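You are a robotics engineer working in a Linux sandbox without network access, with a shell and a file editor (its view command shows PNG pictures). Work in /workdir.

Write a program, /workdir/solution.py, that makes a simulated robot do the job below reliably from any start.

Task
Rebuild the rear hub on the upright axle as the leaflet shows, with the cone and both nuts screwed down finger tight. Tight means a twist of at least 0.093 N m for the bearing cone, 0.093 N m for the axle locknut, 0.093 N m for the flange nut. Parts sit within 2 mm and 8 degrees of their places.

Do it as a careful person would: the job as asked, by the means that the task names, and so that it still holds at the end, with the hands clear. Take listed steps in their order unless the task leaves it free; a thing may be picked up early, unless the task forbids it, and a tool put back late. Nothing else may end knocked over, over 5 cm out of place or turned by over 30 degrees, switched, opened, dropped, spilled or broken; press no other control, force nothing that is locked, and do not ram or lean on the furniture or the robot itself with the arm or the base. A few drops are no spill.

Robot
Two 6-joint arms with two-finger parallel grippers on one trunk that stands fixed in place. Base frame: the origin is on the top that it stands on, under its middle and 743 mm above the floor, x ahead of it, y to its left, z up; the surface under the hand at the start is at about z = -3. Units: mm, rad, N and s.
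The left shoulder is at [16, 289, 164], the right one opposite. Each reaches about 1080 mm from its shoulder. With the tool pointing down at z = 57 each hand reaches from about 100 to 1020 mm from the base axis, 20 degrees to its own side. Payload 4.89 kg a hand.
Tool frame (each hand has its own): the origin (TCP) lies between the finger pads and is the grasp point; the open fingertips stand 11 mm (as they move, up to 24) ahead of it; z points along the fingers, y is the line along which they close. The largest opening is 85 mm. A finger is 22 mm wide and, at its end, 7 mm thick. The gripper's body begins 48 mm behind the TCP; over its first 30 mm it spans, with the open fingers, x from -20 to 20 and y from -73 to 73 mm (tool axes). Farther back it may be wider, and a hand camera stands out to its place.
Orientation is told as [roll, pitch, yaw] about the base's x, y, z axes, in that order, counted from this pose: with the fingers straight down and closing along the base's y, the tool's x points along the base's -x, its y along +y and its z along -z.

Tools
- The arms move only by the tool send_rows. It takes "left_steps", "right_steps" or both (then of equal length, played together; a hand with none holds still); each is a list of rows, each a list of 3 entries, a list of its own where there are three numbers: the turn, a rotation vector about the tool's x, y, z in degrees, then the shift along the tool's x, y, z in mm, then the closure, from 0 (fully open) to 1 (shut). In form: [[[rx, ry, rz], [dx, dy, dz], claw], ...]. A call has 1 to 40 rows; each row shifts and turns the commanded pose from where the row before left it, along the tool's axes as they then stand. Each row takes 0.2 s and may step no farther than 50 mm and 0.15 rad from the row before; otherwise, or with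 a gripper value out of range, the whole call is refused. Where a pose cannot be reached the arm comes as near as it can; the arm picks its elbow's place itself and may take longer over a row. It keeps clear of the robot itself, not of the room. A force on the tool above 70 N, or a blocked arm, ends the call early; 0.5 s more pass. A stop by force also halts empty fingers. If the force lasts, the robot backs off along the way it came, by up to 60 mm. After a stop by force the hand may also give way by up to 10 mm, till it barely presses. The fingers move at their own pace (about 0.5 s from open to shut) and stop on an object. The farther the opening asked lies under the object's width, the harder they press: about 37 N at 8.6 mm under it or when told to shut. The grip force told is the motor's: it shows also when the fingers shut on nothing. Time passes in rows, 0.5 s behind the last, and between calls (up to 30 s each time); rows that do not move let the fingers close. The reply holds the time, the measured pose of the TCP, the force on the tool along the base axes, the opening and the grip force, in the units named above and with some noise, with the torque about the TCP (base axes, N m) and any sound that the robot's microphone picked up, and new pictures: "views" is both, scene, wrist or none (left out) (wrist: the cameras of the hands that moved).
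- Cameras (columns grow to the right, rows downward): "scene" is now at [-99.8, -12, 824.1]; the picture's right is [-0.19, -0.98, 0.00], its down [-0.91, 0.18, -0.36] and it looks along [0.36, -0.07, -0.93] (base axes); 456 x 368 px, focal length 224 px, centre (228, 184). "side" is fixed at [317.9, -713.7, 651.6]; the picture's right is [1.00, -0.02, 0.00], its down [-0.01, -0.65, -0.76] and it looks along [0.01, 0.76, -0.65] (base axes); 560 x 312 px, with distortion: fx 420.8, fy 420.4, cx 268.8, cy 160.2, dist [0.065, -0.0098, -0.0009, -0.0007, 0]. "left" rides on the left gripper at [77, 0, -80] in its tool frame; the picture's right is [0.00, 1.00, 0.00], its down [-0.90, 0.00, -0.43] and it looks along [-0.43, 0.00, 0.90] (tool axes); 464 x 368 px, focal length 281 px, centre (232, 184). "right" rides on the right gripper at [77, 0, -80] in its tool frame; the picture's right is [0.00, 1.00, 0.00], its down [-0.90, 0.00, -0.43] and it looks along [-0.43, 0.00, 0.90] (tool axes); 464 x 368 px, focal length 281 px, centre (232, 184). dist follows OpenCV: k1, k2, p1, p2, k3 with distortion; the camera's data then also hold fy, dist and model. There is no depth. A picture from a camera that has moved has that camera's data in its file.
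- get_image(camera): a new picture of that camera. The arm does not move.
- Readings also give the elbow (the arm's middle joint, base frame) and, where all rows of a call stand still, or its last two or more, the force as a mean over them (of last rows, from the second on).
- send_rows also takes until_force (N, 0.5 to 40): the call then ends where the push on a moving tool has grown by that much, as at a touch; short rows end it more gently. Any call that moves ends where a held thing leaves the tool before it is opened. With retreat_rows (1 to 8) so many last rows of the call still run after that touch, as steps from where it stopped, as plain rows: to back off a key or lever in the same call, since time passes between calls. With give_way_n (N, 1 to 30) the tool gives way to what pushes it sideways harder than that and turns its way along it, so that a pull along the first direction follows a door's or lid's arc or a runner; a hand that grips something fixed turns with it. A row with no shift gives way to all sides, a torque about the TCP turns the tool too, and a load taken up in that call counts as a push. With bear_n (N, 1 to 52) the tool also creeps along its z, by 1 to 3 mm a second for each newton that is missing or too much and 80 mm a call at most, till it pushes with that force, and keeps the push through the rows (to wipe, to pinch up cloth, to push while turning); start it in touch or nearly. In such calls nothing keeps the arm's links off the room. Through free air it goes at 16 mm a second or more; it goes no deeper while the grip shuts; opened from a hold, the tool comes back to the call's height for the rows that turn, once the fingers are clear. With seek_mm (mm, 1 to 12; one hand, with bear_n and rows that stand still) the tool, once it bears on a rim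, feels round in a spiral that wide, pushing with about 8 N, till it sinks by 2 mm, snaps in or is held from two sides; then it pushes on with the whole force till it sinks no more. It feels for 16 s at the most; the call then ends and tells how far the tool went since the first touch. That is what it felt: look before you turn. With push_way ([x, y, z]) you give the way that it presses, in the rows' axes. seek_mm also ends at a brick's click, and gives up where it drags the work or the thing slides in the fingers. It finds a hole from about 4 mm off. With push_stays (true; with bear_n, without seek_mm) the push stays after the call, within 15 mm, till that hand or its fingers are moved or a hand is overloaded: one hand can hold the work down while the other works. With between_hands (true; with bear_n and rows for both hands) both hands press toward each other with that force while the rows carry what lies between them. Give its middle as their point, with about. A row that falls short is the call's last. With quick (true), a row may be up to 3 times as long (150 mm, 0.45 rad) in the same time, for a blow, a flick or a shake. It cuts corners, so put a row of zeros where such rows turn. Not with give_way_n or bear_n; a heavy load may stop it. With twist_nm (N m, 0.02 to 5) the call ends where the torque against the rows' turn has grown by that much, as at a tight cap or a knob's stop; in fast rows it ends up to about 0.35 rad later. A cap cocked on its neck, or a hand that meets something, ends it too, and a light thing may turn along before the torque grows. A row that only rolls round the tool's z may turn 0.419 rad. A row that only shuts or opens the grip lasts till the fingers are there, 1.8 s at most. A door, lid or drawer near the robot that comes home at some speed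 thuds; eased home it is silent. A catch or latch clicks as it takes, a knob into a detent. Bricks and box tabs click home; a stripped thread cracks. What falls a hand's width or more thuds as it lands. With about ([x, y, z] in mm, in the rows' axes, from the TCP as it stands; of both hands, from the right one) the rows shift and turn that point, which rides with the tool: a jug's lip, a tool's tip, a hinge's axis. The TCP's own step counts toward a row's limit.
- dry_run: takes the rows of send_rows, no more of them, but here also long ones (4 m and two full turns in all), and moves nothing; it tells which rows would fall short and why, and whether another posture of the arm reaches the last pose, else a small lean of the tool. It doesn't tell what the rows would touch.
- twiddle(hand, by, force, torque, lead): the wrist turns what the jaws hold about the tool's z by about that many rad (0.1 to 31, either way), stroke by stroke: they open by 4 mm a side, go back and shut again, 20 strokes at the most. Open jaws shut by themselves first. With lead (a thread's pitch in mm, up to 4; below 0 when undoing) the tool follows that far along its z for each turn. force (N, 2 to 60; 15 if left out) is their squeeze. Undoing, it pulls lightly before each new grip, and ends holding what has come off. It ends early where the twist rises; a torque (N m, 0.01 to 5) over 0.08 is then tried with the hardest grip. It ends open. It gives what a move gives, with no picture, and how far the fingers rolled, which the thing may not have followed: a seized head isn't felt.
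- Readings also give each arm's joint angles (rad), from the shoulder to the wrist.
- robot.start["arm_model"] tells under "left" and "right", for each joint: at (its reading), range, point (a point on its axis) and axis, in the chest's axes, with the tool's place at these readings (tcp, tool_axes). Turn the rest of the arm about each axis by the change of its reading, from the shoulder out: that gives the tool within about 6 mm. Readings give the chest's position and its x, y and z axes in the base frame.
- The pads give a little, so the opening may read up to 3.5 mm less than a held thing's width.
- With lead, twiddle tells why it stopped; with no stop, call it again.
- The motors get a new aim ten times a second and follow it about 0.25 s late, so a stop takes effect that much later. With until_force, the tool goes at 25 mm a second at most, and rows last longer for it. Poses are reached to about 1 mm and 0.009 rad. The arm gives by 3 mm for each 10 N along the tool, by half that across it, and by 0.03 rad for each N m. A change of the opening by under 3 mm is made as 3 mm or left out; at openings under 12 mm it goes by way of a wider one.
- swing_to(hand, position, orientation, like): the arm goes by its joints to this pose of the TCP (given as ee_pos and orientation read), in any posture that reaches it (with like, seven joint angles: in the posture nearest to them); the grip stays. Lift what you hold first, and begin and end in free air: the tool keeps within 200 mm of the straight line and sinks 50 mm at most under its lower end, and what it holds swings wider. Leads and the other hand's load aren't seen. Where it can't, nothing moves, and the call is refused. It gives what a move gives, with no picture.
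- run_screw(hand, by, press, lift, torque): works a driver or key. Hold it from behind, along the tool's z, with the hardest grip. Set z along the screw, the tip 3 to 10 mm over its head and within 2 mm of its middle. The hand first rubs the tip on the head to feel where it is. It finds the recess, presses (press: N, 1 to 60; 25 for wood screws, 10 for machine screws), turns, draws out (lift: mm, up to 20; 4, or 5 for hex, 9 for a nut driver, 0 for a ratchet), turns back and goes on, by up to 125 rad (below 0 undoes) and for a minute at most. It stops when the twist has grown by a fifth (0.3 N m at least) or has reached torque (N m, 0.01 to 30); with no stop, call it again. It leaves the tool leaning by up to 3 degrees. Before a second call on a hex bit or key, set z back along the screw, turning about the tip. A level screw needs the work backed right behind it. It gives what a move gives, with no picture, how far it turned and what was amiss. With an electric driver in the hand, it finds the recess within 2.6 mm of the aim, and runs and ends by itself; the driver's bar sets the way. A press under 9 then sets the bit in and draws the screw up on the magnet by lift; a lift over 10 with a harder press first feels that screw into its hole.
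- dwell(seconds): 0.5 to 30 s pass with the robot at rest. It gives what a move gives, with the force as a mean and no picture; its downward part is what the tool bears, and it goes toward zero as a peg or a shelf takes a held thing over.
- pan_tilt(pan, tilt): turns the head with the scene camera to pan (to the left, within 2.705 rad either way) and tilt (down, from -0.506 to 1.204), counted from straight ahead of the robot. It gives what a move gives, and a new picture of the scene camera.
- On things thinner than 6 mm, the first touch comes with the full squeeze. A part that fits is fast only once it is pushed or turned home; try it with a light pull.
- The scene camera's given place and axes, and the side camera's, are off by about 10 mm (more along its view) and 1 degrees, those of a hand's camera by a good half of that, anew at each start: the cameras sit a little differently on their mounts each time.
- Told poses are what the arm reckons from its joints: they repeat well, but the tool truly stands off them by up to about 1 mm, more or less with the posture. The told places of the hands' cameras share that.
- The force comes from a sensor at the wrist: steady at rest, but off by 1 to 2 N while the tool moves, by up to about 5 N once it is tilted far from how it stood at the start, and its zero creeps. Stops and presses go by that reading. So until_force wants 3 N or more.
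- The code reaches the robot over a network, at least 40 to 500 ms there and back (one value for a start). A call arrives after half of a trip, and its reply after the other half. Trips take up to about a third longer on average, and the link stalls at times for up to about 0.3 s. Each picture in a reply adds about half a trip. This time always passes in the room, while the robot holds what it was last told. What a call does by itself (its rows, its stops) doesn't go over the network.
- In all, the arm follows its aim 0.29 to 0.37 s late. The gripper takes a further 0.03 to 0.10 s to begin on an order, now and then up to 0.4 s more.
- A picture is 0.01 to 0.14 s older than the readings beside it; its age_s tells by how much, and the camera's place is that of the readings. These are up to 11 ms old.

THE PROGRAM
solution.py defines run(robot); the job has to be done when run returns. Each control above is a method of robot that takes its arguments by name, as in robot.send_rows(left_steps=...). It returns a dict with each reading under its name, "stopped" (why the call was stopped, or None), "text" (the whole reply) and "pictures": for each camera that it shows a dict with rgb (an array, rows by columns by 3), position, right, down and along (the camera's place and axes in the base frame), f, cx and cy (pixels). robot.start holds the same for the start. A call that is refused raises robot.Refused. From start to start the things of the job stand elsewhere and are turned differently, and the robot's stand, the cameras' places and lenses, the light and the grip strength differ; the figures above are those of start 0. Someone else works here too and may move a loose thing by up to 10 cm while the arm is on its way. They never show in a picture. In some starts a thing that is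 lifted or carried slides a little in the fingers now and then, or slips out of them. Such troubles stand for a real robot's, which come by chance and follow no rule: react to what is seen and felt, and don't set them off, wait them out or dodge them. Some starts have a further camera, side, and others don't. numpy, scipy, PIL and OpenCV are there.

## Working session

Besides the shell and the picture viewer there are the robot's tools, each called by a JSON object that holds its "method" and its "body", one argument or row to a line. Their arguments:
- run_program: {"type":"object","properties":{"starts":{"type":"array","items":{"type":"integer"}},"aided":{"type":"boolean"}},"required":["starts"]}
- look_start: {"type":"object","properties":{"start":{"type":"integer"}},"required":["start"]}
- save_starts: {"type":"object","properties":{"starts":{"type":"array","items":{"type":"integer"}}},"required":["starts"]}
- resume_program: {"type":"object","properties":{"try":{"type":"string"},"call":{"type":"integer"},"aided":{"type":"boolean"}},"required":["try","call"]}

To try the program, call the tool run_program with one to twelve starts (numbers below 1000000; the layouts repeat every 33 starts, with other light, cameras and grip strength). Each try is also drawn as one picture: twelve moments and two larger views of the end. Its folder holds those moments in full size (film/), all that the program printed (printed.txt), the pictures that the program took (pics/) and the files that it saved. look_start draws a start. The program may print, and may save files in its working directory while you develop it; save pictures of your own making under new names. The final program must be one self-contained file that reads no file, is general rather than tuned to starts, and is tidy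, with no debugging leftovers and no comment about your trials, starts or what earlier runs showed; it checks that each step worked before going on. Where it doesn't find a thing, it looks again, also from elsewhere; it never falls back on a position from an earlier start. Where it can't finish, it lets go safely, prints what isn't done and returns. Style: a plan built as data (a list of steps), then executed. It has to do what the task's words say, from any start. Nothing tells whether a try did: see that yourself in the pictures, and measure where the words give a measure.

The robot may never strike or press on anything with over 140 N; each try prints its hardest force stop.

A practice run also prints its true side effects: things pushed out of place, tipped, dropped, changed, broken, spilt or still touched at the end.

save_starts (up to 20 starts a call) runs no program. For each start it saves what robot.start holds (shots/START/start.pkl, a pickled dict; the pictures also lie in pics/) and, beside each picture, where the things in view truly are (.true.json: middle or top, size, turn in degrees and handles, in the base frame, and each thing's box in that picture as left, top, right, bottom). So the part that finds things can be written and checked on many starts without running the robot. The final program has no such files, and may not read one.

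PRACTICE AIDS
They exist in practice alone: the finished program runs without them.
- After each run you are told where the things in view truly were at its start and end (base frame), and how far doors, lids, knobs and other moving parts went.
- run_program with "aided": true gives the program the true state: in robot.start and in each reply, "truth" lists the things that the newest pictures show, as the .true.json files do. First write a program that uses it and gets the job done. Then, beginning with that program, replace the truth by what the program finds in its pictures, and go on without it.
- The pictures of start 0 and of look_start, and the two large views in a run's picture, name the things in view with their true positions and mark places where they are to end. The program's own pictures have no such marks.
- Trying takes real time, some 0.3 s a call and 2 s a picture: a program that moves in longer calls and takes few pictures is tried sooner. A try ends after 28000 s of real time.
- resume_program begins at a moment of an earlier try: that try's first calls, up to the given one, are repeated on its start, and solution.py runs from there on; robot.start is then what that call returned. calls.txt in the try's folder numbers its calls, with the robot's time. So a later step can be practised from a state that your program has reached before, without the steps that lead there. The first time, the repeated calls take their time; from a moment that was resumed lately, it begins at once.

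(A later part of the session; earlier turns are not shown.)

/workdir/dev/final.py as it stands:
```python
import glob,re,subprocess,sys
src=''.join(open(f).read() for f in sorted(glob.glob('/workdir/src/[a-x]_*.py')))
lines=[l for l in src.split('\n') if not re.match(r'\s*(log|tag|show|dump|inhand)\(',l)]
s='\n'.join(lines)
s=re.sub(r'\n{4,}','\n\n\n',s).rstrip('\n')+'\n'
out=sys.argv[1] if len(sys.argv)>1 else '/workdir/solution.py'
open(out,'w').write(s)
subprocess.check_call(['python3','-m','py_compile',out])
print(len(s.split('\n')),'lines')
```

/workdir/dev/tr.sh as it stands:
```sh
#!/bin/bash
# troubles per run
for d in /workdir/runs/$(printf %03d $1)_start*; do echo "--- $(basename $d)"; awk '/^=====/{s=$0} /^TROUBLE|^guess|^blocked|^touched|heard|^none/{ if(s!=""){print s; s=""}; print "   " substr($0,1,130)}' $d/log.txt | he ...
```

{"method": "run_program", "body": {
  "starts": [212,213,214,215,216,217,218,219,220,221,222,223]
}}

```text
start 212: the program ran to its end; ended at 1920 s after 652 calls; force stops 0; side effects: none; picture: runs/046_start212/film.png
truly, at the start (base frame, mm): hub shell middle [393.0, 317.0, 43.0], turned -93.0 degrees; freehub body middle [175.0, 134.0, 12.0], turned -47.0 degrees; wide shim middle [298.0, 332.0, 12.0], turned -93.0 degrees; ball cage middle [295.0, 260.0, 14.0], turned -93.0 degrees; dust seal middle [292.0, 194.0, 14.0], turned -93.0 degrees; ball cage middle [360.0, -88.0, 14.0], turned -99.0 degrees; dust seal middle [339.0, -223.0, 14.0], turned -99.0 degrees; axle spacer middle [301.0, -79.0, 15.0], turned -99.0 degrees; thin washer middle [291.0, -146.0, 12.0], turned -99.0 degrees; thin washer middle [280.0, -214.0, 12.0], turned -99.0 degrees; serrated washer middle [231.0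, -137.0, 12.0], turned -99.0 degrees; bearing cone middle [448.0, 132.0, 3.0], turned -8.0 degrees; axle locknut middle [242.0, -70.0, 14.0], turned -99.0 degrees; flange nut middle [221.0, -204.0, 17.0], turned -99.0 degrees; hub leaflet middle [604.0, 67.0, 127.0], turned -101.0 degrees; nut board middle [291.0, -146.0, 4.0], turned -99.0 degrees
truly, at the end (base frame, mm): hub shell middle [330.0, 50.0, 81.0], turned -139.0 degrees; freehub body middle [330.0, 50.0, 131.0], turned -71.0 degrees; wide shim middle [330.0, 50.0, 112.0], turned -119.0 degrees; ball cage middle [330.0, 50.0, 48.0], turned -98.0 degrees; dust seal middle [330.0, 50.0, 39.0], turned -105.0 degrees; ball cage middle [330.0, 49.0, 143.0], turned -130.0 degrees; dust seal middle [331.0, 50.0, 152.0], turned -110.0 degrees; axle spacer middle [330.0, 50.0, 165.0], turned -111.0 degrees; serrated washer middle [330.0, 50.0, 179.0], turned -109.0 degrees; bearing cone middle [330.0, 50.0, 152.0], turned -41.0 degrees; axle locknut middle [330.0, 50.0, 175.0], turned -166.0 degrees; flange nut middle [330.0, 50.0, 186.0], turned -153.0 degrees; axle stand middle [330.0, 50.0, 95.0], turned -93.0 degrees; shell board middle [345.0, 259.0, 4.0], turned -93.0 degrees; hub leaflet middle [604.0, 67.0, 127.0], turned -101.0 degrees
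The hub is rebuilt; the cone and both nuts are tight.

start 213: the program ran to its end; ended at 1859 s after 719 calls; force stops 0; side effects: none; picture: runs/046_start213/film.png
truly, at the start (base frame, mm): hub shell middle [386.0, 279.0, 46.0], turned -91.0 degrees; freehub body middle [194.0, 263.0, 15.0], turned 61.0 degrees; wide shim middle [291.0, 291.0, 15.0], turned -91.0 degrees; ball cage middle [290.0, 219.0, 17.0], turned -91.0 degrees; dust seal middle [288.0, 153.0, 16.0], turned -91.0 degrees; ball cage middle [366.0, -136.0, 17.0], turned -91.0 degrees; dust seal middle [364.0, -272.0, 16.0], turned -91.0 degrees; axle spacer middle [306.0, -136.0, 18.0], turned -91.0 degrees; thin washer middle [305.0, -204.0, 15.0], turned -91.0 degrees; thin washer middle [304.0, -272.0, 15.0], turned -91.0 degrees; serrated washer middle [245.0, -203.0, 15.0], turned -91.0 degrees; bearing cone middle [224.0, -169.0, 15.0], turned 82.0 degrees; axle locknut middle [246.0, -135.0, 17.0], turned -91.0 degrees; flange nut middle [244.0, -271.0, 19.0], turned -91.0 degrees; hub leaflet middle [591.0, 30.0, 129.0], turned -80.0 degrees; club jersey middle [434.0, -482.0, 32.0], its own corners (two of the hem, then the upper outer ends) [[353.0, -476.0, -2.0], [429.0, -459.0, -2.0], [448.0, -581.0, -2.0], [375.0, -408.0, 0.0]], the middle of its top edge [524.0, -537.0, -2.0], 17% lying open
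truly, at the end (base frame, mm): hub shell middle [330.0, 10.0, 84.0], turned -133.0 degrees; freehub body middle [330.0, 10.0, 134.0], turned 50.0 degrees; wide shim middle [330.0, 10.0, 115.0], turned -43.0 degrees; ball cage middle [330.0, 10.0, 51.0], turned -141.0 degrees; dust seal middle [330.0, 11.0, 41.0], turned -103.0 degrees; ball cage middle [330.0, 10.0, 146.0], turned -111.0 degrees; dust seal middle [331.0, 10.0, 154.0], turned -94.0 degrees; axle spacer middle [330.0, 10.0, 168.0], turned -96.0 degrees; thin washer middle [330.0, 10.0, 173.0], turned -101.0 degrees; thin washer middle [330.0, 10.0, 174.0], turned -106.0 degrees; serrated washer middle [331.0, 10.0, 182.0], turned -93.0 degrees; bearing cone middle [330.0, 10.0, 155.0], turned 61.0 degrees; axle locknut middle [330.0, 10.0, 178.0], turned -101.0 degrees; flange nut middle [330.0, 10.0, 189.0], turned -87.0 degrees; shell board middle [340.0, 220.0, 7.0], turned -91.0 degrees; axle stand middle [330.0, 10.0, 97.0], turned -91.0 degrees
The hub is rebuilt; the cone and both nuts are tight.

start 214: the program ran to its end; ended at 2537 s after 803 calls; force stops 0; side effects: none; picture: runs/046_start214/film.png
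truly, at the start (base frame, mm): hub shell middle [327.0, 290.0, 41.0], turned -91.0 degrees; freehub body middle [361.0, 115.0, 15.0], turned 84.0 degrees; wide shim middle [232.0, 302.0, 10.0], turned -91.0 degrees; ball cage middle [231.0, 230.0, 12.0], turned -91.0 degrees; dust seal middle [230.0, 164.0, 12.0], turned -91.0 degrees; ball cage middle [344.0, -116.0, 12.0], turned -81.0 degrees; dust seal middle [366.0, -250.0, 12.0], turned -81.0 degrees; axle spacer middle [285.0, -126.0, 13.0], turned -81.0 degrees; thin washer middle [296.0, -193.0, 10.0], turned -81.0 degrees; thin washer middle [307.0, -260.0, 10.0], turned -81.0 degrees; serrated washer middle [237.0, -203.0, 10.0], turned -81.0 degrees; bearing cone middle [443.0, -264.0, 1.0], turned 56.0 degrees; axle locknut middle [226.0, -136.0, 12.0], turned -81.0 degrees; flange nut middle [248.0, -270.0, 15.0], turned -81.0 degrees; hub leaflet middle [535.0, 21.0, 125.0], turned -95.0 degrees; club jersey middle [412.0, -476.0, 27.0], its own corners (two of the hem, then the upper outer ends) [[331.0, -474.0, -6.0], [407.0, -454.0, -7.0], [432.0, -574.0, -7.0], [349.0, -405.0, -5.0]], the middle of its top edge [506.0, -526.0, -6.0], 17% lying open
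truly, at the end (base frame, mm): hub shell middle [284.0, 10.0, 79.0], turned 53.0 degrees; freehub body middle [284.0, 10.0, 129.0], turned 152.0 degrees; wide shim middle [284.0, 11.0, 110.0], turned -136.0 degrees; ball cage middle [283.0, 10.0, 46.0], turned -174.0 degrees; dust seal middle [283.0, 10.0, 37.0], turned -136.0 degrees; ball cage middle [283.0, 10.0, 141.0], turned -116.0 degrees; dust seal middle [282.0, 10.0, 150.0], turned -79.0 degrees; axle spacer middle [283.0, 10.0, 163.0], turned -58.0 degrees; thin washer middle [283.0, 10.0, 168.0], turned -89.0 degrees; thin washer middle [283.0, 10.0, 169.0], turned -92.0 degrees; serrated washer middle [283.0, 9.0, 177.0], turned -79.0 degrees; bearing cone middle [283.0, 10.0, 150.0], turned -18.0 degrees; axle locknut middle [283.0, 10.0, 173.0], turned -107.0 degrees; flange nut middle [283.0, 10.0, 184.0], turned -95.0 degrees; hub leaflet middle [536.0, 21.0, 125.0], turned -95.0 degrees; shell board middle [281.0, 231.0, 2.0], turned -91.0 degrees
The hub is rebuilt; the cone and both nuts are tight.

start 215: the program ran to its end; ended at 2271 s after 783 calls; force stops 0; side effects: none; picture: runs/046_start215/film.png
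truly, at the start (base frame, mm): hub shell middle [352.0, 274.0, 47.0], turned -85.0 degrees; freehub body middle [327.0, 97.0, 21.0], turned 178.0 degrees; wide shim middle [257.0, 275.0, 16.0], turned -85.0 degrees; ball cage middle [263.0, 204.0, 18.0], turned -85.0 degrees; dust seal middle [269.0, 138.0, 17.0], turned -85.0 degrees; ball cage middle [349.0, -135.0, 18.0], turned -81.0 degrees; dust seal middle [369.0, -269.0, 17.0], turned -81.0 degrees; axle spacer middle [289.0, -144.0, 19.0], turned -81.0 degrees; thin washer middle [299.0, -211.0, 16.0], turned -81.0 degrees; thin washer middle [309.0, -278.0, 16.0], turned -81.0 degrees; serrated washer middle [240.0, -220.0, 16.0], turned -81.0 degrees; bearing cone middle [200.0, -240.0, 6.0], turned -86.0 degrees; axle locknut middle [230.0, -153.0, 18.0], turned -81.0 degrees; flange nut middle [250.0, -287.0, 20.0], turned -81.0 degrees; hub leaflet middle [541.0, -19.0, 130.0], turned -84.0 degrees; club jersey middle [481.0, -478.0, 33.0], its own corners (two of the hem, then the upper outer ends) [[400.0, -480.0, -1.0], [474.0, -456.0, -1.0], [506.0, -575.0, -1.0], [415.0, -411.0, 1.0]], the middle of its top edge [577.0, -522.0, -1.0], 17% lying open
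truly, at the end (base frame, mm): hub shell middle [325.0, 0.0, 85.0], turned -149.0 degrees; freehub body middle [326.0, 0.0, 135.0], turned -126.0 degrees; wide shim middle [325.0, 0.0, 116.0], turned -123.0 degrees; ball cage middle [326.0, 0.0, 52.0], turned -143.0 degrees; ball cage middle [326.0, 0.0, 147.0], turned -103.0 degrees; dust seal middle [326.0, 0.0, 155.0], turned -77.0 degrees; axle spacer middle [326.0, 0.0, 169.0], turned -94.0 degrees; thin washer middle [326.0, 0.0, 173.0], turned -100.0 degrees; thin washer middle [326.0, 0.0, 175.0], turned -92.0 degrees; serrated washer middle [326.0, 0.0, 183.0], turned -92.0 degrees; bearing cone middle [326.0, 0.0, 156.0], turned -107.0 degrees; axle locknut middle [326.0, 0.0, 179.0], turned -158.0 degrees; flange nut middle [326.0, 0.0, 190.0], turned -81.0 degrees; shell board middle [313.0, 210.0, 8.0], turned -85.0 degrees; axle stand middle [326.0, 0.0, 98.0], turned -85.0 degrees; hub leaflet middle [541.0, -19.0, 130.0], turned -84.0 degrees
The hub is rebuilt; the cone and both nuts are tight.

start 216: the program ran to its end; ended at 1849 s after 649 calls; force stops 0; side effects: none; picture: runs/046_start216/film.png
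truly, at the start (base frame, mm): hub shell middle [302.0, 393.0, 47.0], turned -84.0 degrees; freehub body middle [176.0, 40.0, 16.0], turned -109.0 degrees; wide shim middle [207.0, 393.0, 16.0], turned -84.0 degrees; ball cage middle [215.0, 321.0, 18.0], turned -84.0 degrees; dust seal middle [222.0, 256.0, 17.0], turned -84.0 degrees; ball cage middle [360.0, -31.0, 18.0], turned -91.0 degrees; dust seal middle [356.0, -167.0, 17.0], turned -91.0 degrees; axle spacer middle [300.0, -29.0, 19.0], turned -91.0 degrees; thin washer middle [298.0, -97.0, 16.0], turned -91.0 degrees; thin washer middle [296.0, -165.0, 16.0], turned -91.0 degrees; serrated washer middle [238.0, -96.0, 16.0], turned -91.0 degrees; bearing cone middle [442.0, -108.0, 7.0], turned -136.0 degrees; axle locknut middle [240.0, -28.0, 18.0], turned -91.0 degrees; flange nut middle [236.0, -164.0, 20.0], turned -91.0 degrees; hub leaflet middle [532.0, 152.0, 131.0], turned -82.0 degrees; shell board middle [264.0, 329.0, 8.0], turned -84.0 degrees
truly, at the end (base frame, mm): hub shell middle [282.0, 119.0, 85.0], turned -100.0 degrees; freehub body middle [282.0, 120.0, 135.0], turned -116.0 degrees; ball cage middle [282.0, 120.0, 147.0], turned -113.0 degrees; dust seal middle [281.0, 119.0, 156.0], turned -97.0 degrees; bearing cone middle [282.0, 120.0, 156.0], turned -174.0 degrees; flange nut middle [282.0, 120.0, 190.0], turned -154.0 degrees; hub leaflet middle [532.0, 152.0, 131.0], turned -82.0 degrees; axle stand middle [282.0, 120.0, 99.0], turned -84.0 degrees; shell board middle [264.0, 329.0, 8.0], turned -84.0 degrees
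The hub is rebuilt; the cone and both nuts are tight.

start 217: the program ran to its end; ended at 2210 s after 797 calls; force stops 0; side effects: none; picture: runs/046_start217/film.png
truly, at the start (base frame, mm): hub shell middle [369.0, 334.0, 41.0], turned -94.0 degrees; freehub body middle [321.0, 189.0, 19.0], turned -121.0 degrees; wide shim middle [275.0, 350.0, 10.0], turned -94.0 degrees; ball cage middle [270.0, 278.0, 13.0], turned -94.0 degrees; dust seal middle [266.0, 212.0, 12.0], turned -94.0 degrees; ball cage middle [339.0, -68.0, 13.0], turned -88.0 degrees; dust seal middle [344.0, -204.0, 12.0], turned -88.0 degrees; axle spacer middle [279.0, -70.0, 13.0], turned -88.0 degrees; thin washer middle [281.0, -138.0, 10.0], turned -88.0 degrees; thin washer middle [284.0, -206.0, 10.0], turned -88.0 degrees; serrated washer middle [221.0, -141.0, 11.0], turned -88.0 degrees; bearing cone middle [150.0, -170.0, 1.0], turned 114.0 degrees; axle locknut middle [219.0, -73.0, 12.0], turned -88.0 degrees; flange nut middle [224.0, -209.0, 15.0], turned -88.0 degrees; hub leaflet middle [577.0, 39.0, 125.0], turned -99.0 degrees; club jersey middle [390.0, -421.0, 28.0], its own corners (two of the hem, then the upper outer ends) [[310.0, -413.0, -6.0], [387.0, -398.0, -6.0], [402.0, -520.0, -7.0], [334.0, -345.0, -5.0]], the middle of its top edge [480.0, -478.0, -6.0], 17% lying open
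truly, at the end (base frame, mm): hub shell middle [302.0, 74.0, 80.0], turned 174.0 degrees; freehub body middle [302.0, 74.0, 130.0], turned -164.0 degrees; wide shim middle [302.0, 73.0, 111.0], turned -136.0 degrees; ball cage middle [302.0, 74.0, 47.0], turned -6.0 degrees; dust seal middle [301.0, 74.0, 37.0], turned -120.0 degrees; ball cage middle [302.0, 74.0, 142.0], turned -113.0 degrees; dust seal middle [302.0, 73.0, 150.0], turned -95.0 degrees; axle spacer middle [301.0, 73.0, 163.0], turned -97.0 degrees; thin washer middle [301.0, 74.0, 168.0], turned -103.0 degrees; serrated washer middle [301.0, 73.0, 178.0], turned -93.0 degrees; bearing cone middle [301.0, 74.0, 151.0], turned 80.0 degrees; axle locknut middle [301.0, 74.0, 173.0], turned -107.0 degrees; flange nut middle [301.0, 74.0, 184.0], turned -93.0 degrees; axle stand middle [301.0, 74.0, 93.0], turned -93.0 degrees; hub leaflet middle [577.0, 39.0, 125.0], turned -99.0 degrees; shell board middle [320.0, 277.0, 2.0], turned -94.0 degrees
The hub is rebuilt; the cone and both nuts are tight.

start 218: the program ran to its end; ended at 2160 s after 734 calls; force stops 0; side effects: none; picture: runs/046_start218/film.png
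truly, at the start (base frame, mm): hub shell middle [358.0, 189.0, 46.0], turned -86.0 degrees; freehub body middle [349.0, 41.0, 24.0], turned 23.0 degrees; wide shim middle [262.0, 192.0, 15.0], turned -86.0 degrees; ball cage middle [267.0, 120.0, 18.0], turned -86.0 degrees; dust seal middle [272.0, 54.0, 17.0], turned -86.0 degrees; ball cage middle [384.0, -215.0, 18.0], turned -88.0 degrees; dust seal middle [388.0, -351.0, 17.0], turned -88.0 degrees; axle spacer middle [324.0, -217.0, 18.0], turned -88.0 degrees; thin washer middle [326.0, -285.0, 15.0], turned -88.0 degrees; thin washer middle [328.0, -353.0, 15.0], turned -88.0 degrees; serrated washer middle [266.0, -286.0, 16.0], turned -88.0 degrees; bearing cone middle [220.0, -286.0, 6.0], turned -4.0 degrees; axle locknut middle [264.0, -218.0, 17.0], turned -88.0 degrees; flange nut middle [268.0, -354.0, 20.0], turned -88.0 degrees; hub leaflet middle [591.0, -30.0, 130.0], turned -85.0 degrees; club jersey middle [443.0, -561.0, 33.0], its own corners (two of the hem, then the upper outer ends) [[362.0, -559.0, -1.0], [438.0, -539.0, -1.0], [462.0, -659.0, -2.0], [380.0, -490.0, 0.0]], the middle of its top edge [536.0, -611.0, -1.0], 17% lying open
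truly, at the end (base frame, mm): hub shell middle [315.0, -74.0, 85.0], turned -149.0 degrees; freehub body middle [315.0, -75.0, 134.0], turned -5.0 degrees; wide shim middle [315.0, -75.0, 115.0], turned -122.0 degrees; ball cage middle [314.0, -75.0, 51.0], turned -128.0 degrees; dust seal middle [315.0, -75.0, 42.0], turned 165.0 degrees; ball cage middle [315.0, -75.0, 147.0], turned -115.0 degrees; dust seal middle [315.0, -74.0, 155.0], turned -94.0 degrees; axle spacer middle [315.0, -75.0, 168.0], turned -95.0 degrees; thin washer middle [314.0, -75.0, 173.0], turned -99.0 degrees; thin washer middle [314.0, -75.0, 175.0], turned -103.0 degrees; serrated washer middle [315.0, -75.0, 183.0], turned -94.0 degrees; bearing cone middle [315.0, -75.0, 156.0], turned -33.0 degrees; axle locknut middle [315.0, -75.0, 178.0], turned -101.0 degrees; flange nut middle [315.0, -75.0, 189.0], turned -86.0 degrees; shell board middle [317.0, 126.0, 7.0], turned -86.0 degrees; hub leaflet middle [591.0, -30.0, 130.0], turned -85.0 degrees
The hub is rebuilt; the cone and both nuts are tight.

start 219: the program ran to its end; ended at 2488 s after 855 calls; force stops 0; side effects: none; picture: runs/046_start219/film.png
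truly, at the start (base frame, mm): hub shell middle [377.0, 192.0, 44.0], turned -97.0 degrees; freehub body middle [156.0, 12.0, 13.0], turned -101.0 degrees; wide shim middle [284.0, 213.0, 13.0], turned -97.0 degrees; ball cage middle [275.0, 142.0, 16.0], turned -97.0 degrees; dust seal middle [267.0, 76.0, 15.0], turned -97.0 degrees; ball cage middle [338.0, -218.0, 16.0], turned -98.0 degrees; dust seal middle [320.0, -353.0, 15.0], turned -98.0 degrees; axle spacer middle [278.0, -210.0, 16.0], turned -98.0 degrees; thin washer middle [269.0, -277.0, 13.0], turned -98.0 degrees; thin washer middle [260.0, -345.0, 13.0], turned -98.0 degrees; serrated washer middle [210.0, -269.0, 14.0], turned -98.0 degrees; bearing cone middle [192.0, -113.0, 4.0], turned -24.0 degrees; axle locknut middle [219.0, -202.0, 15.0], turned -98.0 degrees; flange nut middle [201.0, -337.0, 18.0], turned -98.0 degrees; hub leaflet middle [542.0, -106.0, 128.0], turned -91.0 degrees; club jersey middle [349.0, -570.0, 31.0], its own corners (two of the hem, then the upper outer ends) [[270.0, -556.0, -3.0], [348.0, -547.0, -3.0], [354.0, -670.0, -4.0], [298.0, -490.0, -2.0]], the middle of its top edge [435.0, -633.0, -3.0], 17% lying open
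truly, at the end (base frame, mm): hub shell middle [295.0, -69.0, 83.0], turned -136.0 degrees; freehub body middle [295.0, -70.0, 132.0], turned -83.0 degrees; wide shim middle [295.0, -69.0, 113.0], turned -109.0 degrees; ball cage middle [295.0, -70.0, 49.0], turned -130.0 degrees; dust seal middle [295.0, -70.0, 40.0], turned -106.0 degrees; ball cage middle [295.0, -70.0, 145.0], turned -133.0 degrees; dust seal middle [295.0, -71.0, 153.0], turned -108.0 degrees; axle spacer middle [295.0, -70.0, 166.0], turned -110.0 degrees; serrated washer middle [295.0, -70.0, 181.0], turned -109.0 degrees; bearing cone middle [295.0, -70.0, 154.0], turned -52.0 degrees; axle locknut middle [295.0, -70.0, 176.0], turned -158.0 degrees; flange nut middle [295.0, -70.0, 187.0], turned -81.0 degrees; shell board middle [325.0, 138.0, 5.0], turned -97.0 degrees; axle stand middle [295.0, -70.0, 96.0], turned -97.0 degrees
The hub is rebuilt; the cone and both nuts are tight.

start 220: the program ran to its end; ended at 2205 s after 737 calls; force stops 0; side effects: none; picture: runs/046_start220/film.png
truly, at the start (base frame, mm): hub shell middle [317.0, 270.0, 40.0], turned 62.0 degrees; freehub body middle [408.0, 276.0, 14.0], turned 150.0 degrees; wide shim middle [252.0, 285.0, 9.0], turned -97.0 degrees; ball cage middle [243.0, 213.0, 12.0], turned -97.0 degrees; dust seal middle [234.0, 148.0, 11.0], turned -97.0 degrees; ball cage middle [330.0, -161.0, 12.0], turned -100.0 degrees; dust seal middle [306.0, -295.0, 11.0], turned -100.0 degrees; axle spacer middle [270.0, -150.0, 12.0], turned -100.0 degrees; thin washer middle [259.0, -217.0, 9.0], turned -100.0 degrees; thin washer middle [247.0, -284.0, 9.0], turned -100.0 degrees; serrated washer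 middle [200.0, -207.0, 10.0], turned -100.0 degrees; bearing cone middle [147.0, -213.0, 0.0], turned -177.0 degrees; axle locknut middle [211.0, -140.0, 11.0], turned -100.0 degrees; flange nut middle [188.0, -274.0, 14.0], turned -100.0 degrees; hub leaflet middle [545.0, -25.0, 124.0], turned -87.0 degrees; club jersey middle [372.0, -501.0, 27.0], its own corners (two of the hem, then the upper outer ends) [[291.0, -494.0, -7.0], [368.0, -478.0, -7.0], [384.0, -600.0, -8.0], [314.0, -426.0, -6.0]], the middle of its top edge [462.0, -557.0, -7.0], 17% lying open
truly, at the end (base frame, mm): hub shell middle [276.0, -7.0, 79.0], turned 50.0 degrees; freehub body middle [276.0, -7.0, 129.0], turned 143.0 degrees; wide shim middle [275.0, -7.0, 110.0], turned -117.0 degrees; ball cage middle [276.0, -7.0, 46.0], turned -125.0 degrees; dust seal middle [275.0, -7.0, 36.0], turned -121.0 degrees; ball cage middle [276.0, -7.0, 141.0], turned -127.0 degrees; dust seal middle [276.0, -8.0, 149.0], turned -108.0 degrees; axle spacer middle [276.0, -7.0, 162.0], turned -110.0 degrees; thin washer middle [276.0, -7.0, 167.0], turned -114.0 degrees; thin washer middle [276.0, -8.0, 169.0], turned -120.0 degrees; serrated washer middle [276.0, -7.0, 177.0], turned -108.0 degrees; bearing cone middle [276.0, -7.0, 150.0], turned -32.0 degrees; axle locknut middle [276.0, -7.0, 172.0], turned -163.0 degrees; flange nut middle [276.0, -7.0, 183.0], turned -149.0 degrees; shell board middle [292.0, 209.0, 1.0], turned -97.0 degrees; hub leaflet middle [545.0, -25.0, 124.0], turned -87.0 degrees
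The hub is rebuilt; the cone and both nuts are tight.

start 221: the program ran to its end; ended at 1900 s after 685 calls; force stops 0; side effects: none; picture: runs/046_start221/film.png
truly, at the start (base frame, mm): hub shell middle [391.0, 215.0, 40.0], turned -102.0 degrees; freehub body middle [145.0, 127.0, 9.0], turned 108.0 degrees; wide shim middle [301.0, 244.0, 9.0], turned -102.0 degrees; ball cage middle [285.0, 174.0, 11.0], turned -102.0 degrees; dust seal middle [271.0, 110.0, 10.0], turned -102.0 degrees; ball cage middle [319.0, -191.0, 11.0], turned -102.0 degrees; dust seal middle [290.0, -324.0, 10.0], turned -102.0 degrees; axle spacer middle [260.0, -179.0, 12.0], turned -102.0 degrees; thin washer middle [246.0, -245.0, 9.0], turned -102.0 degrees; thin washer middle [231.0, -312.0, 9.0], turned -102.0 degrees; serrated washer middle [187.0, -232.0, 9.0], turned -102.0 degrees; axle locknut middle [201.0, -166.0, 11.0], turned -102.0 degrees; flange nut middle [173.0, -299.0, 13.0], turned -102.0 degrees; hub leaflet middle [518.0, -112.0, 123.0], turned -98.0 degrees; club jersey middle [293.0, -542.0, 26.0], its own corners (two of the hem, then the upper outer ends) [[215.0, -520.0, -8.0], [293.0, -518.0, -8.0], [288.0, -641.0, -8.0], [249.0, -458.0, -6.0]], the middle of its top edge [372.0, -613.0, -8.0], 17% lying open; nut board middle [246.0, -245.0, 1.0], turned -102.0 degrees
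truly, at the end (base frame, mm): hub shell middle [285.0, -38.0, 78.0], turned -139.0 degrees; freehub body middle [285.0, -39.0, 128.0], turned 92.0 degrees; wide shim middle [285.0, -38.0, 109.0], turned -122.0 degrees; ball cage middle [285.0, -39.0, 45.0], turned -143.0 degrees; dust seal middle [286.0, -39.0, 35.0], turned 166.0 degrees; ball cage middle [285.0, -39.0, 140.0], turned -131.0 degrees; dust seal middle [286.0, -39.0, 148.0], turned -110.0 degrees; axle spacer middle [285.0, -39.0, 162.0], turned -111.0 degrees; thin washer middle [285.0, -39.0, 166.0], turned -116.0 degrees; thin washer middle [285.0, -39.0, 168.0], turned -119.0 degrees; serrated washer middle [285.0, -39.0, 176.0], turned -108.0 degrees; axle locknut middle [285.0, -39.0, 172.0], turned -163.0 degrees; flange nut middle [285.0, -39.0, 183.0], turned -30.0 degrees; shell board middle [335.0, 165.0, 1.0], turned -102.0 degrees; axle stand middle [285.0, -39.0, 91.0], turned -102.0 degrees
The hub is rebuilt; the cone and both nuts are tight.

start 222: the program ran to its end; ended at 1879 s after 655 calls; force stops 0; side effects: none; picture: runs/046_start222/film.png
truly, at the start (base frame, mm): hub shell middle [342.0, 253.0, 44.0], turned 148.0 degrees; freehub body middle [453.0, 219.0, 13.0], turned 51.0 degrees; wide shim middle [262.0, 260.0, 13.0], turned -86.0 degrees; ball cage middle [267.0, 189.0, 15.0], turned -86.0 degrees; dust seal middle [272.0, 123.0, 14.0], turned -86.0 degrees; ball cage middle [400.0, -148.0, 15.0], turned -83.0 degrees; dust seal middle [416.0, -283.0, 14.0], turned -83.0 degrees; axle spacer middle [340.0, -155.0, 16.0], turned -83.0 degrees; thin washer middle [348.0, -223.0, 12.0], turned -83.0 degrees; thin washer middle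 [357.0, -290.0, 12.0], turned -83.0 degrees; serrated washer middle [289.0, -230.0, 13.0], turned -83.0 degrees; bearing cone middle [221.0, -170.0, 3.0], turned 88.0 degrees; axle locknut middle [281.0, -162.0, 15.0], turned -83.0 degrees; flange nut middle [297.0, -297.0, 17.0], turned -83.0 degrees; hub leaflet middle [584.0, -40.0, 127.0], turned -88.0 degrees; nut board middle [348.0, -223.0, 5.0], turned -83.0 degrees
truly, at the end (base frame, mm): hub shell middle [327.0, -15.0, 82.0], turned 136.0 degrees; freehub body middle [327.0, -15.0, 132.0], turned 41.0 degrees; wide shim middle [327.0, -15.0, 113.0], turned -103.0 degrees; ball cage middle [327.0, -15.0, 49.0], turned -96.0 degrees; dust seal middle [327.0, -15.0, 39.0], turned -165.0 degrees; ball cage middle [327.0, -16.0, 144.0], turned -111.0 degrees; dust seal middle [327.0, -16.0, 152.0], turned -94.0 degrees; axle spacer middle [327.0, -16.0, 166.0], turned -96.0 degrees; thin washer middle [327.0, -15.0, 170.0], turned -101.0 degrees; thin washer middle [327.0, -15.0, 172.0], turned -107.0 degrees; serrated washer middle [327.0, -16.0, 180.0], turned -94.0 degrees; bearing cone middle [327.0, -15.0, 153.0], turned 63.0 degrees; axle locknut middle [327.0, -15.0, 176.0], turned -106.0 degrees; flange nut middle [327.0, -15.0, 187.0], turned -95.0 degrees; shell board middle [317.0, 194.0, 5.0], turned -86.0 degrees; axle stand middle [327.0, -15.0, 95.0], turned -86.0 degrees
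The hub is rebuilt; the cone and both nuts are tight.

start 223: the program ran to its end; ended at 1858 s after 623 calls; force stops 0; side effects: none; picture: runs/046_start223/film.png
truly, at the start (base frame, mm): hub shell middle [306.0, 251.0, 40.0], turned 61.0 degrees; freehub body middle [420.0, 290.0, 9.0], turned -143.0 degrees; wide shim middle [235.0, 251.0, 9.0], turned -87.0 degrees; ball cage middle [239.0, 179.0, 11.0], turned -87.0 degrees; dust seal middle [242.0, 113.0, 10.0], turned -87.0 degrees; ball cage middle [321.0, -169.0, 11.0], turned -87.0 degrees; dust seal middle [329.0, -304.0, 10.0], turned -87.0 degrees; axle spacer middle [261.0, -172.0, 12.0], turned -87.0 degrees; thin washer middle [265.0, -240.0, 8.0], turned -87.0 degrees; thin washer middle [269.0, -308.0, 8.0], turned -87.0 degrees; serrated washer middle [205.0, -243.0, 9.0], turned -87.0 degrees; bearing cone middle [387.0, 25.0, -1.0], turned 99.0 degrees; axle locknut middle [201.0, -175.0, 11.0], turned -87.0 degrees; flange nut middle [209.0, -311.0, 13.0], turned -87.0 degrees; hub leaflet middle [554.0, 23.0, 123.0], turned -89.0 degrees; club jersey middle [431.0, -510.0, 26.0], its own corners (two of the hem, then the upper outer ends) [[351.0, -509.0, -8.0], [426.0, -488.0, -8.0], [453.0, -608.0, -8.0], [367.0, -440.0, -7.0]], the middle of its top edge [526.0, -558.0, -8.0], 17% lying open
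truly, at the end (base frame, mm): hub shell middle [294.0, -27.0, 78.0], turned 47.0 degrees; freehub body middle [294.0, -26.0, 128.0], turned -167.0 degrees; wide shim middle [293.0, -27.0, 109.0], turned -105.0 degrees; ball cage middle [294.0, -26.0, 45.0], turned -83.0 degrees; dust seal middle [294.0, -26.0, 35.0], turned -150.0 degrees; ball cage middle [293.0, -27.0, 140.0], turned -115.0 degrees; dust seal middle [294.0, -26.0, 148.0], turned -95.0 degrees; axle spacer middle [294.0, -27.0, 161.0], turned -97.0 degrees; thin washer middle [293.0, -26.0, 166.0], turned -102.0 degrees; thin washer middle [294.0, -27.0, 168.0], turned -107.0 degrees; serrated washer middle [293.0, -27.0, 176.0], turned -95.0 degrees; bearing cone middle [294.0, -26.0, 149.0], turned 96.0 degrees; axle locknut middle [294.0, -26.0, 172.0], turned -165.0 degrees; flange nut middle [294.0, -26.0, 182.0], turned -96.0 degrees; shell board middle [288.0, 184.0, 1.0], turned -87.0 degrees; hub leaflet middle [554.0, 23.0, 123.0], turned -89.0 degrees
The hub is rebuilt; the cone and both nuts are tight.
```

```bash
cd /workdir; for s in $(seq 212 223); do echo "$s: $(grep -h '^twists' runs/046_start$s/log.txt | awk '{printf "%s(%s) ", $2, $5} END {print "grip", $4}')"; done; dev/tr.sh 46; grep -h "heard" runs/046*/log.txt | sed 's/.*heard/heard/' | cut -c1-100 | sort | uniq -c; grep -c "left the tool" runs/046*/log.txt
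```

```text
212: 1.32(0.13) 1.62(0.21) 1.65(0.39) 1.51(0.31) grip 35.9
213: 0.86(0.13) 1.56(0.2) 1.62(0.3) 1.64(0.36) grip 33.0
214: 0.99(0.23) 1.55(0.25) 1.59(0.4) 1.74(0.47) grip 42.8
215: 0.4(0.14) 0.68(0.1) 1.05(0.08) 1.34(0.04) 1.51(0.1) 0.86(0.2) 1.52(0.22) 1.17(0.19) 1.54(0.18) grip 20.6
216: 0.87(0.24) 1.53(0.16) 1.57(0.43) 1.52(0.42) grip 42.4
217: 1.01(0.22) 1.58(0.2) 1.57(0.38) 1.59(0.24) grip 39.4
218: 0.44(0.03) 0.95(0.08) 1.52(0.16) 1.67(0.31) 1.46(0.21) 1.59(0.22) grip 30.8
219: 0.14(0.13) 0.4(0.16) 0.55(0.12) 0.74(0.09) 0.99(0.08) 1.15(0.05) 0.96(0.2) 1.52(0.24) 0.76(0.15) 1.55(0.19) grip 22.8
220: 0.45(0.03) 1.05(0.12) 1.52(0.13) 1.63(0.29) 1.54(0.27) grip 32.7
221: 0.93(0.07) 1.5(0.19) 1.56(0.34) 1.55(0.34) grip 33.1
222: 1.33(0.16) 1.59(0.22) 1.64(0.38) 1.54(0.29) grip 38.4
223: 1.59(0.24) 1.68(0.39) 1.78(0.42) grip 42.0
--- 046_start212
--- 046_start213
===== upper dust seal
      # 366 l 928.9 [ 363.9 -272.8  220.1] F [-0.4  0.3  0.8] Tz 0.03 o 21.3 0.1 heard: thud stopped in row 6 (left hand): the held t
   TROUBLE the left hand did not get to its place: stopped in row 6 (left hand): the held thing left the tool; the commanded pose is 
   TROUBLE the left hand did not get to its place: stopped in row 5 (left hand): the held thing left the tool; the commanded pose is 
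===== second thin washer
   blocked [ 0.07 -0.05 -1.12]
--- 046_start214
===== hub shell
   TROUBLE the right hand did not get to its place: stopped in row 5 (right hand): the held thing left the tool; the commanded pose i
   guess [308.94 294.45  20.47] 90.0 0.41 
   guess [429.37 260.61  24.97] 90.0 0.28 
   none [inf inf inf inf inf inf]
   TROUBLE the right hand cannot get there
   none [inf inf inf inf inf inf]
   TROUBLE the left hand cannot get there
===== flange nut
   blocked [ 0.38 -0.09 -1.96]
--- 046_start215
--- 046_start216
--- 046_start217
===== lower ball cage
      # 91 r 278.8 [265.  264.2 238. ] F [0.6 0.3 1.5] Tz 0.0 o 18.5 0.0 heard: thud stopped in row 9 (right hand): the held thing le
   TROUBLE the right hand did not get to its place: stopped in row 9 (right hand): the held thing left the tool; the commanded pose i
   guess [ 343.64 -201.53   17.14] 18.0 0.68 
   guess [ 76.57 225.43  -2.51] 18.0 0.62 
   TROUBLE the fingers missed it
===== bearing cone
   guess [ 138.67 -102.65    0.97] 0.0 0.93 
===== first thin washer
   blocked [ 0.03 -0.14 -1.2 ]
===== second thin washer
   blocked [-0.02 -0.44 -1.1 ]
--- 046_start218
--- 046_start219
===== axle locknut
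   blocked [-0.   -0.4  -1.22]
--- 046_start220
===== bearing cone
   blocked [-0.74  1.09  0.28]
--- 046_start221
===== bearing cone
   guess [ 122.67 -135.31   -0.9 ] 0.0 0.92 
===== axle spacer
   blocked [-0.21 -0.19 -1.04]
--- 046_start222
===== second thin washer
   blocked [-0.12 -0.06 -0.54]
--- 046_start223
      1 heard: thud stopped in row 6 (left hand): the held thing left the tool; the commanded pose is now th
      1 heard: thud stopped in row 9 (right hand): the held thing left the tool; the commanded pose is now t
runs/046_start212/log.txt:0
runs/046_start213/log.txt:4
runs/046_start214/log.txt:2
runs/046_start215/log.txt:0
runs/046_start216/log.txt:0
runs/046_start217/log.txt:2
runs/046_start218/log.txt:0
runs/046_start219/log.txt:0
runs/046_start220/log.txt:0
runs/046_start221/log.txt:0
runs/046_start222/log.txt:0
runs/046_start223/log.txt:0
```

View /workdir/runs/046_start216/film.png

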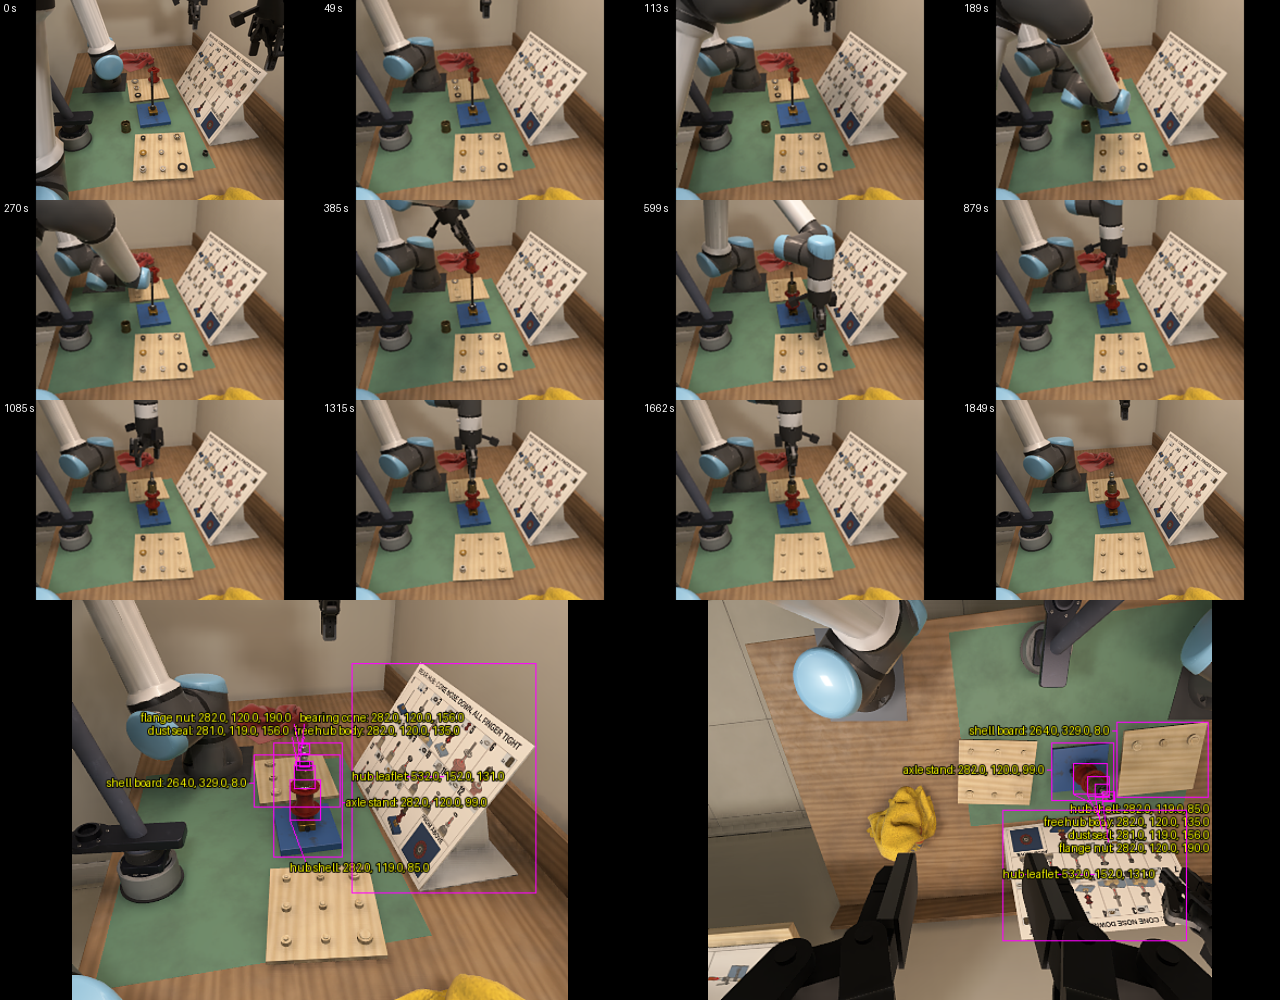

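```bash
cd /workdir; rm -rf dev/src_046; cp -r src dev/src_046; python3 dev/final.py; python3 dev/lint.py solution.py; grep -n "log(\|truth\|open(\|pickle\|print(" solution.py; grep -n "#" solution.py | grep -v "# -----" | cut -c1-170; sed -n '/    def screw/,$p' solution.py
```

```text
1435 lines
unused def run
unused local outline eye
331:        grey = np.log(self.rgb.max(2) + 60)
485:    white = np.log(cv2.GaussianBlur(view.rgb[..., 2], (0, 0), 1.5) + 4)
496:    return np.log(rgb[..., 0])
500:    return np.log(rgb[..., 2] / rgb[..., 1])
1430:        print("The hub is rebuilt; the cone and both nuts are tight.")
1432:        print(f"Stopped ({trouble}). Not done:", ", ".join(step.name for step in PLAN if step not in job.bench.fitted))
133:        # The most that it can be tilted at rest: a flat ring falls over and is the same on both faces.
204:LEAFLET = (134.0, 210.0, 266.0)  # how far its top leans back, half its width, its height
232:# A hand camera's right, down and along in the tool's axes, as the robot tells them.
549:        self.tip = None  # the axle's tip as this hand has measured it
550:        self.held, self.width = None, 0.0  # the pose of what it holds, in the tool's frame, and its width
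640:            # In free air the reading tells where the commanded pose really lies.
727:    home: tuple  # its place on that board
728:    seat: float  # the height of its foot over the table once it is on the axle
729:    width: float  # where the fingers take it
730:    tips: float  # where the fingertips cross its axis, over its foot
731:    lean: float = 0.0  # a leaning hand passes beside the axle, down to a low seat
732:    gap: float = 0.0  # how far over its seat the fingers may have to let go
733:    pinch: float = 8.0  # how far under its width the jaws are told to shut
735:    feeler: float = 0.0  # the opening at which the fingertips can feel its top on the axle; else it is looked at
736:    slack: float = 1.6  # how high it may stand when the step is done; later parts press some of them home
737:    waist: tuple = ()  # width and height of the place to take it by if it has fallen over and is too heavy for its end
783:# Top and radius of the robot's own parts that stand on the table: the mast and the arms' bases.
881:TIGHT = 0.093  # N m
882:AMPLE = 1.5  # N m: the twist beyond that, summed over the readings, at which a part is left alone
884:            (400, -230, 330, -20), (220, -130, 290, -75), (330, -80, 300, -110)]  # x, y, z and yaw of the right hand
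900:        self.chosen, self.unlucky = None, []  # the last pose chosen, and those that led to a mishap in this step
901:        self.fumbles = []  # the hand and the part's pose at each try to take it in this step
1061:        # Small shapes, and those seen end on, match other things more easily.
1141:        # A part so thin that the fingers barely pass it is taken from the floor that it lies on.
    def screw(self, step, high):
        """Runs a threaded part down to its seat; returns how high it then stands."""
        hand = self.hand
        for _ in range(8):
            self.straddle(step, high + 1)
            stopped = hand.twiddle(float(np.clip(2 * np.pi / PITCH * (high + 1), 6, 16)))
            hand.release(step.width + 10)
            was, high = high, self.feel_on_axle(step)
            if high is None:
                raise Trouble("it came off the axle")
            if high < step.slack and (stopped or was - high < 0.4):
                break
        return high

    def straddle(self, step, high):
        """Sets the open fingers round the part on the axle, with the wrist free to turn far clockwise."""
        hand = self.hand
        place = self.seat(step, high + max(step.tips, 1.5) + finger_length(step.width))
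        rot = facing(hand.pan(hand.aim) + 55)
        hand.move(Pose(hand.aim.pos, rot), Pose(place, rot), step=10)

    def tighten(self, step, high):
        """Turns on slowly with the hardest grip and measures the twist; a quick stroke only seems tight."""
        hand, surplus = self.hand, 0.0
        for _ in range(6):
            self.straddle(step, high)
            idle = hand.idle_twist()
            hand.jaws(0)
            for _ in range(22):
                if surplus > AMPLE or hand.follow([hand.aim.spun(0.5 * row) for row in range(1, 11)]):
                    break
                surplus += max(hand.torque[2] - idle - TIGHT, 0)
            hand.release(step.width + 10)
            if surplus > AMPLE:
                break
        if surplus < AMPLE / 10:
            raise Trouble("it did not come tight")

    def fetch(self, step, shunned):
        """Finds the part and takes it so that it can go on the axle the right way up."""
        pose = self.find(step, shunned)
        fumbles = sum(hand is self.hand and pose.near(other, 20, 181) for hand, other in self.fumbles)
        self.fumbles.append((self.hand, pose))
        if fumbles % 2 and (fumbles > 1 or not self.bench.at_home(step, pose)):
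            self.take_anyhow(step, pose)
            self.lay_down(step)
            pose = self.find(step, None)
        if pose.tilt > 125:
            self.turn_over(step, pose)
            pose = self.find(step, shunned)
        if step.waist and pose.tilt > 45:
            self.stand_up(step, pose)
            pose = self.find(step, None)
        self.take_for_axle(step, pose)

    def settle(self, step, before):
        """Makes sure that the part sits in its place; tells whether it is on the axle at all."""
        high = self.feel_on_axle(step) if step.feeler else self.see_on_axle(step, before)
        if high is None:
            return False
        hand = self.hand
        self.bench.places.pop(step, None)
        if step.threaded:
            high = self.screw(step, high)
        elif high > step.slack:
            pose = Pose(self.seat(step, high))
            self.grasp(step, pose, self.grips(step, pose, [step.lean], [step.tips], step.width), step.width)
            self.lower(step)
        if high > step.slack:
            raise Trouble(f"it stands {high:.1f} mm over its seat")
        if step.threaded:
            self.tighten(step, high)
        if step.feeler:
            hand.tip = hand.tip + 0.7 * high * UP
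        self.bench.fitted[step] = Pose(self.seat(step))
        return True

    def carry_out(self, step):
        """Fits one part, and tries again after each mishap."""
        taken, shunned, before, mishap = False, None, None, None
        self.unlucky, self.fumbles = [], []
        for _ in range(ATTEMPTS):
            try:
                if mishap:
                    self.let_go(step)
                if not taken:
                    before = self.axle_views(step)
                    if self.check_axle(before):
                        before = self.axle_views(step)
                    self.fetch(step, shunned)
                    taken = True
                    self.thread_on(step)
                    self.lower(step)
                if self.settle(step, before):
                    return
                taken, mishap = False, "it did not stay on the axle"
            except (Trouble, self.robot.Refused) as trouble:
                mishap, shunned = str(trouble), self.hand.name if isinstance(trouble, OutOfReach) else None
                self.unlucky.append(self.chosen)
        with suppress(Trouble, self.robot.Refused):
            self.let_go(step)
        raise Trouble(f"{step.name}: {mishap}")


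def run(robot):
    job = Job(robot)
    try:
        job.survey()
        for step in PLAN:
            job.carry_out(step)
        print("The hub is rebuilt; the cone and both nuts are tight.")
    except (Trouble, robot.Refused) as trouble:
        print(f"Stopped ({trouble}). Not done:", ", ".join(step.name for step in PLAN if step not in job.bench.fitted))
    with suppress(Trouble, robot.Refused):
        job.hand.withdraw()
```

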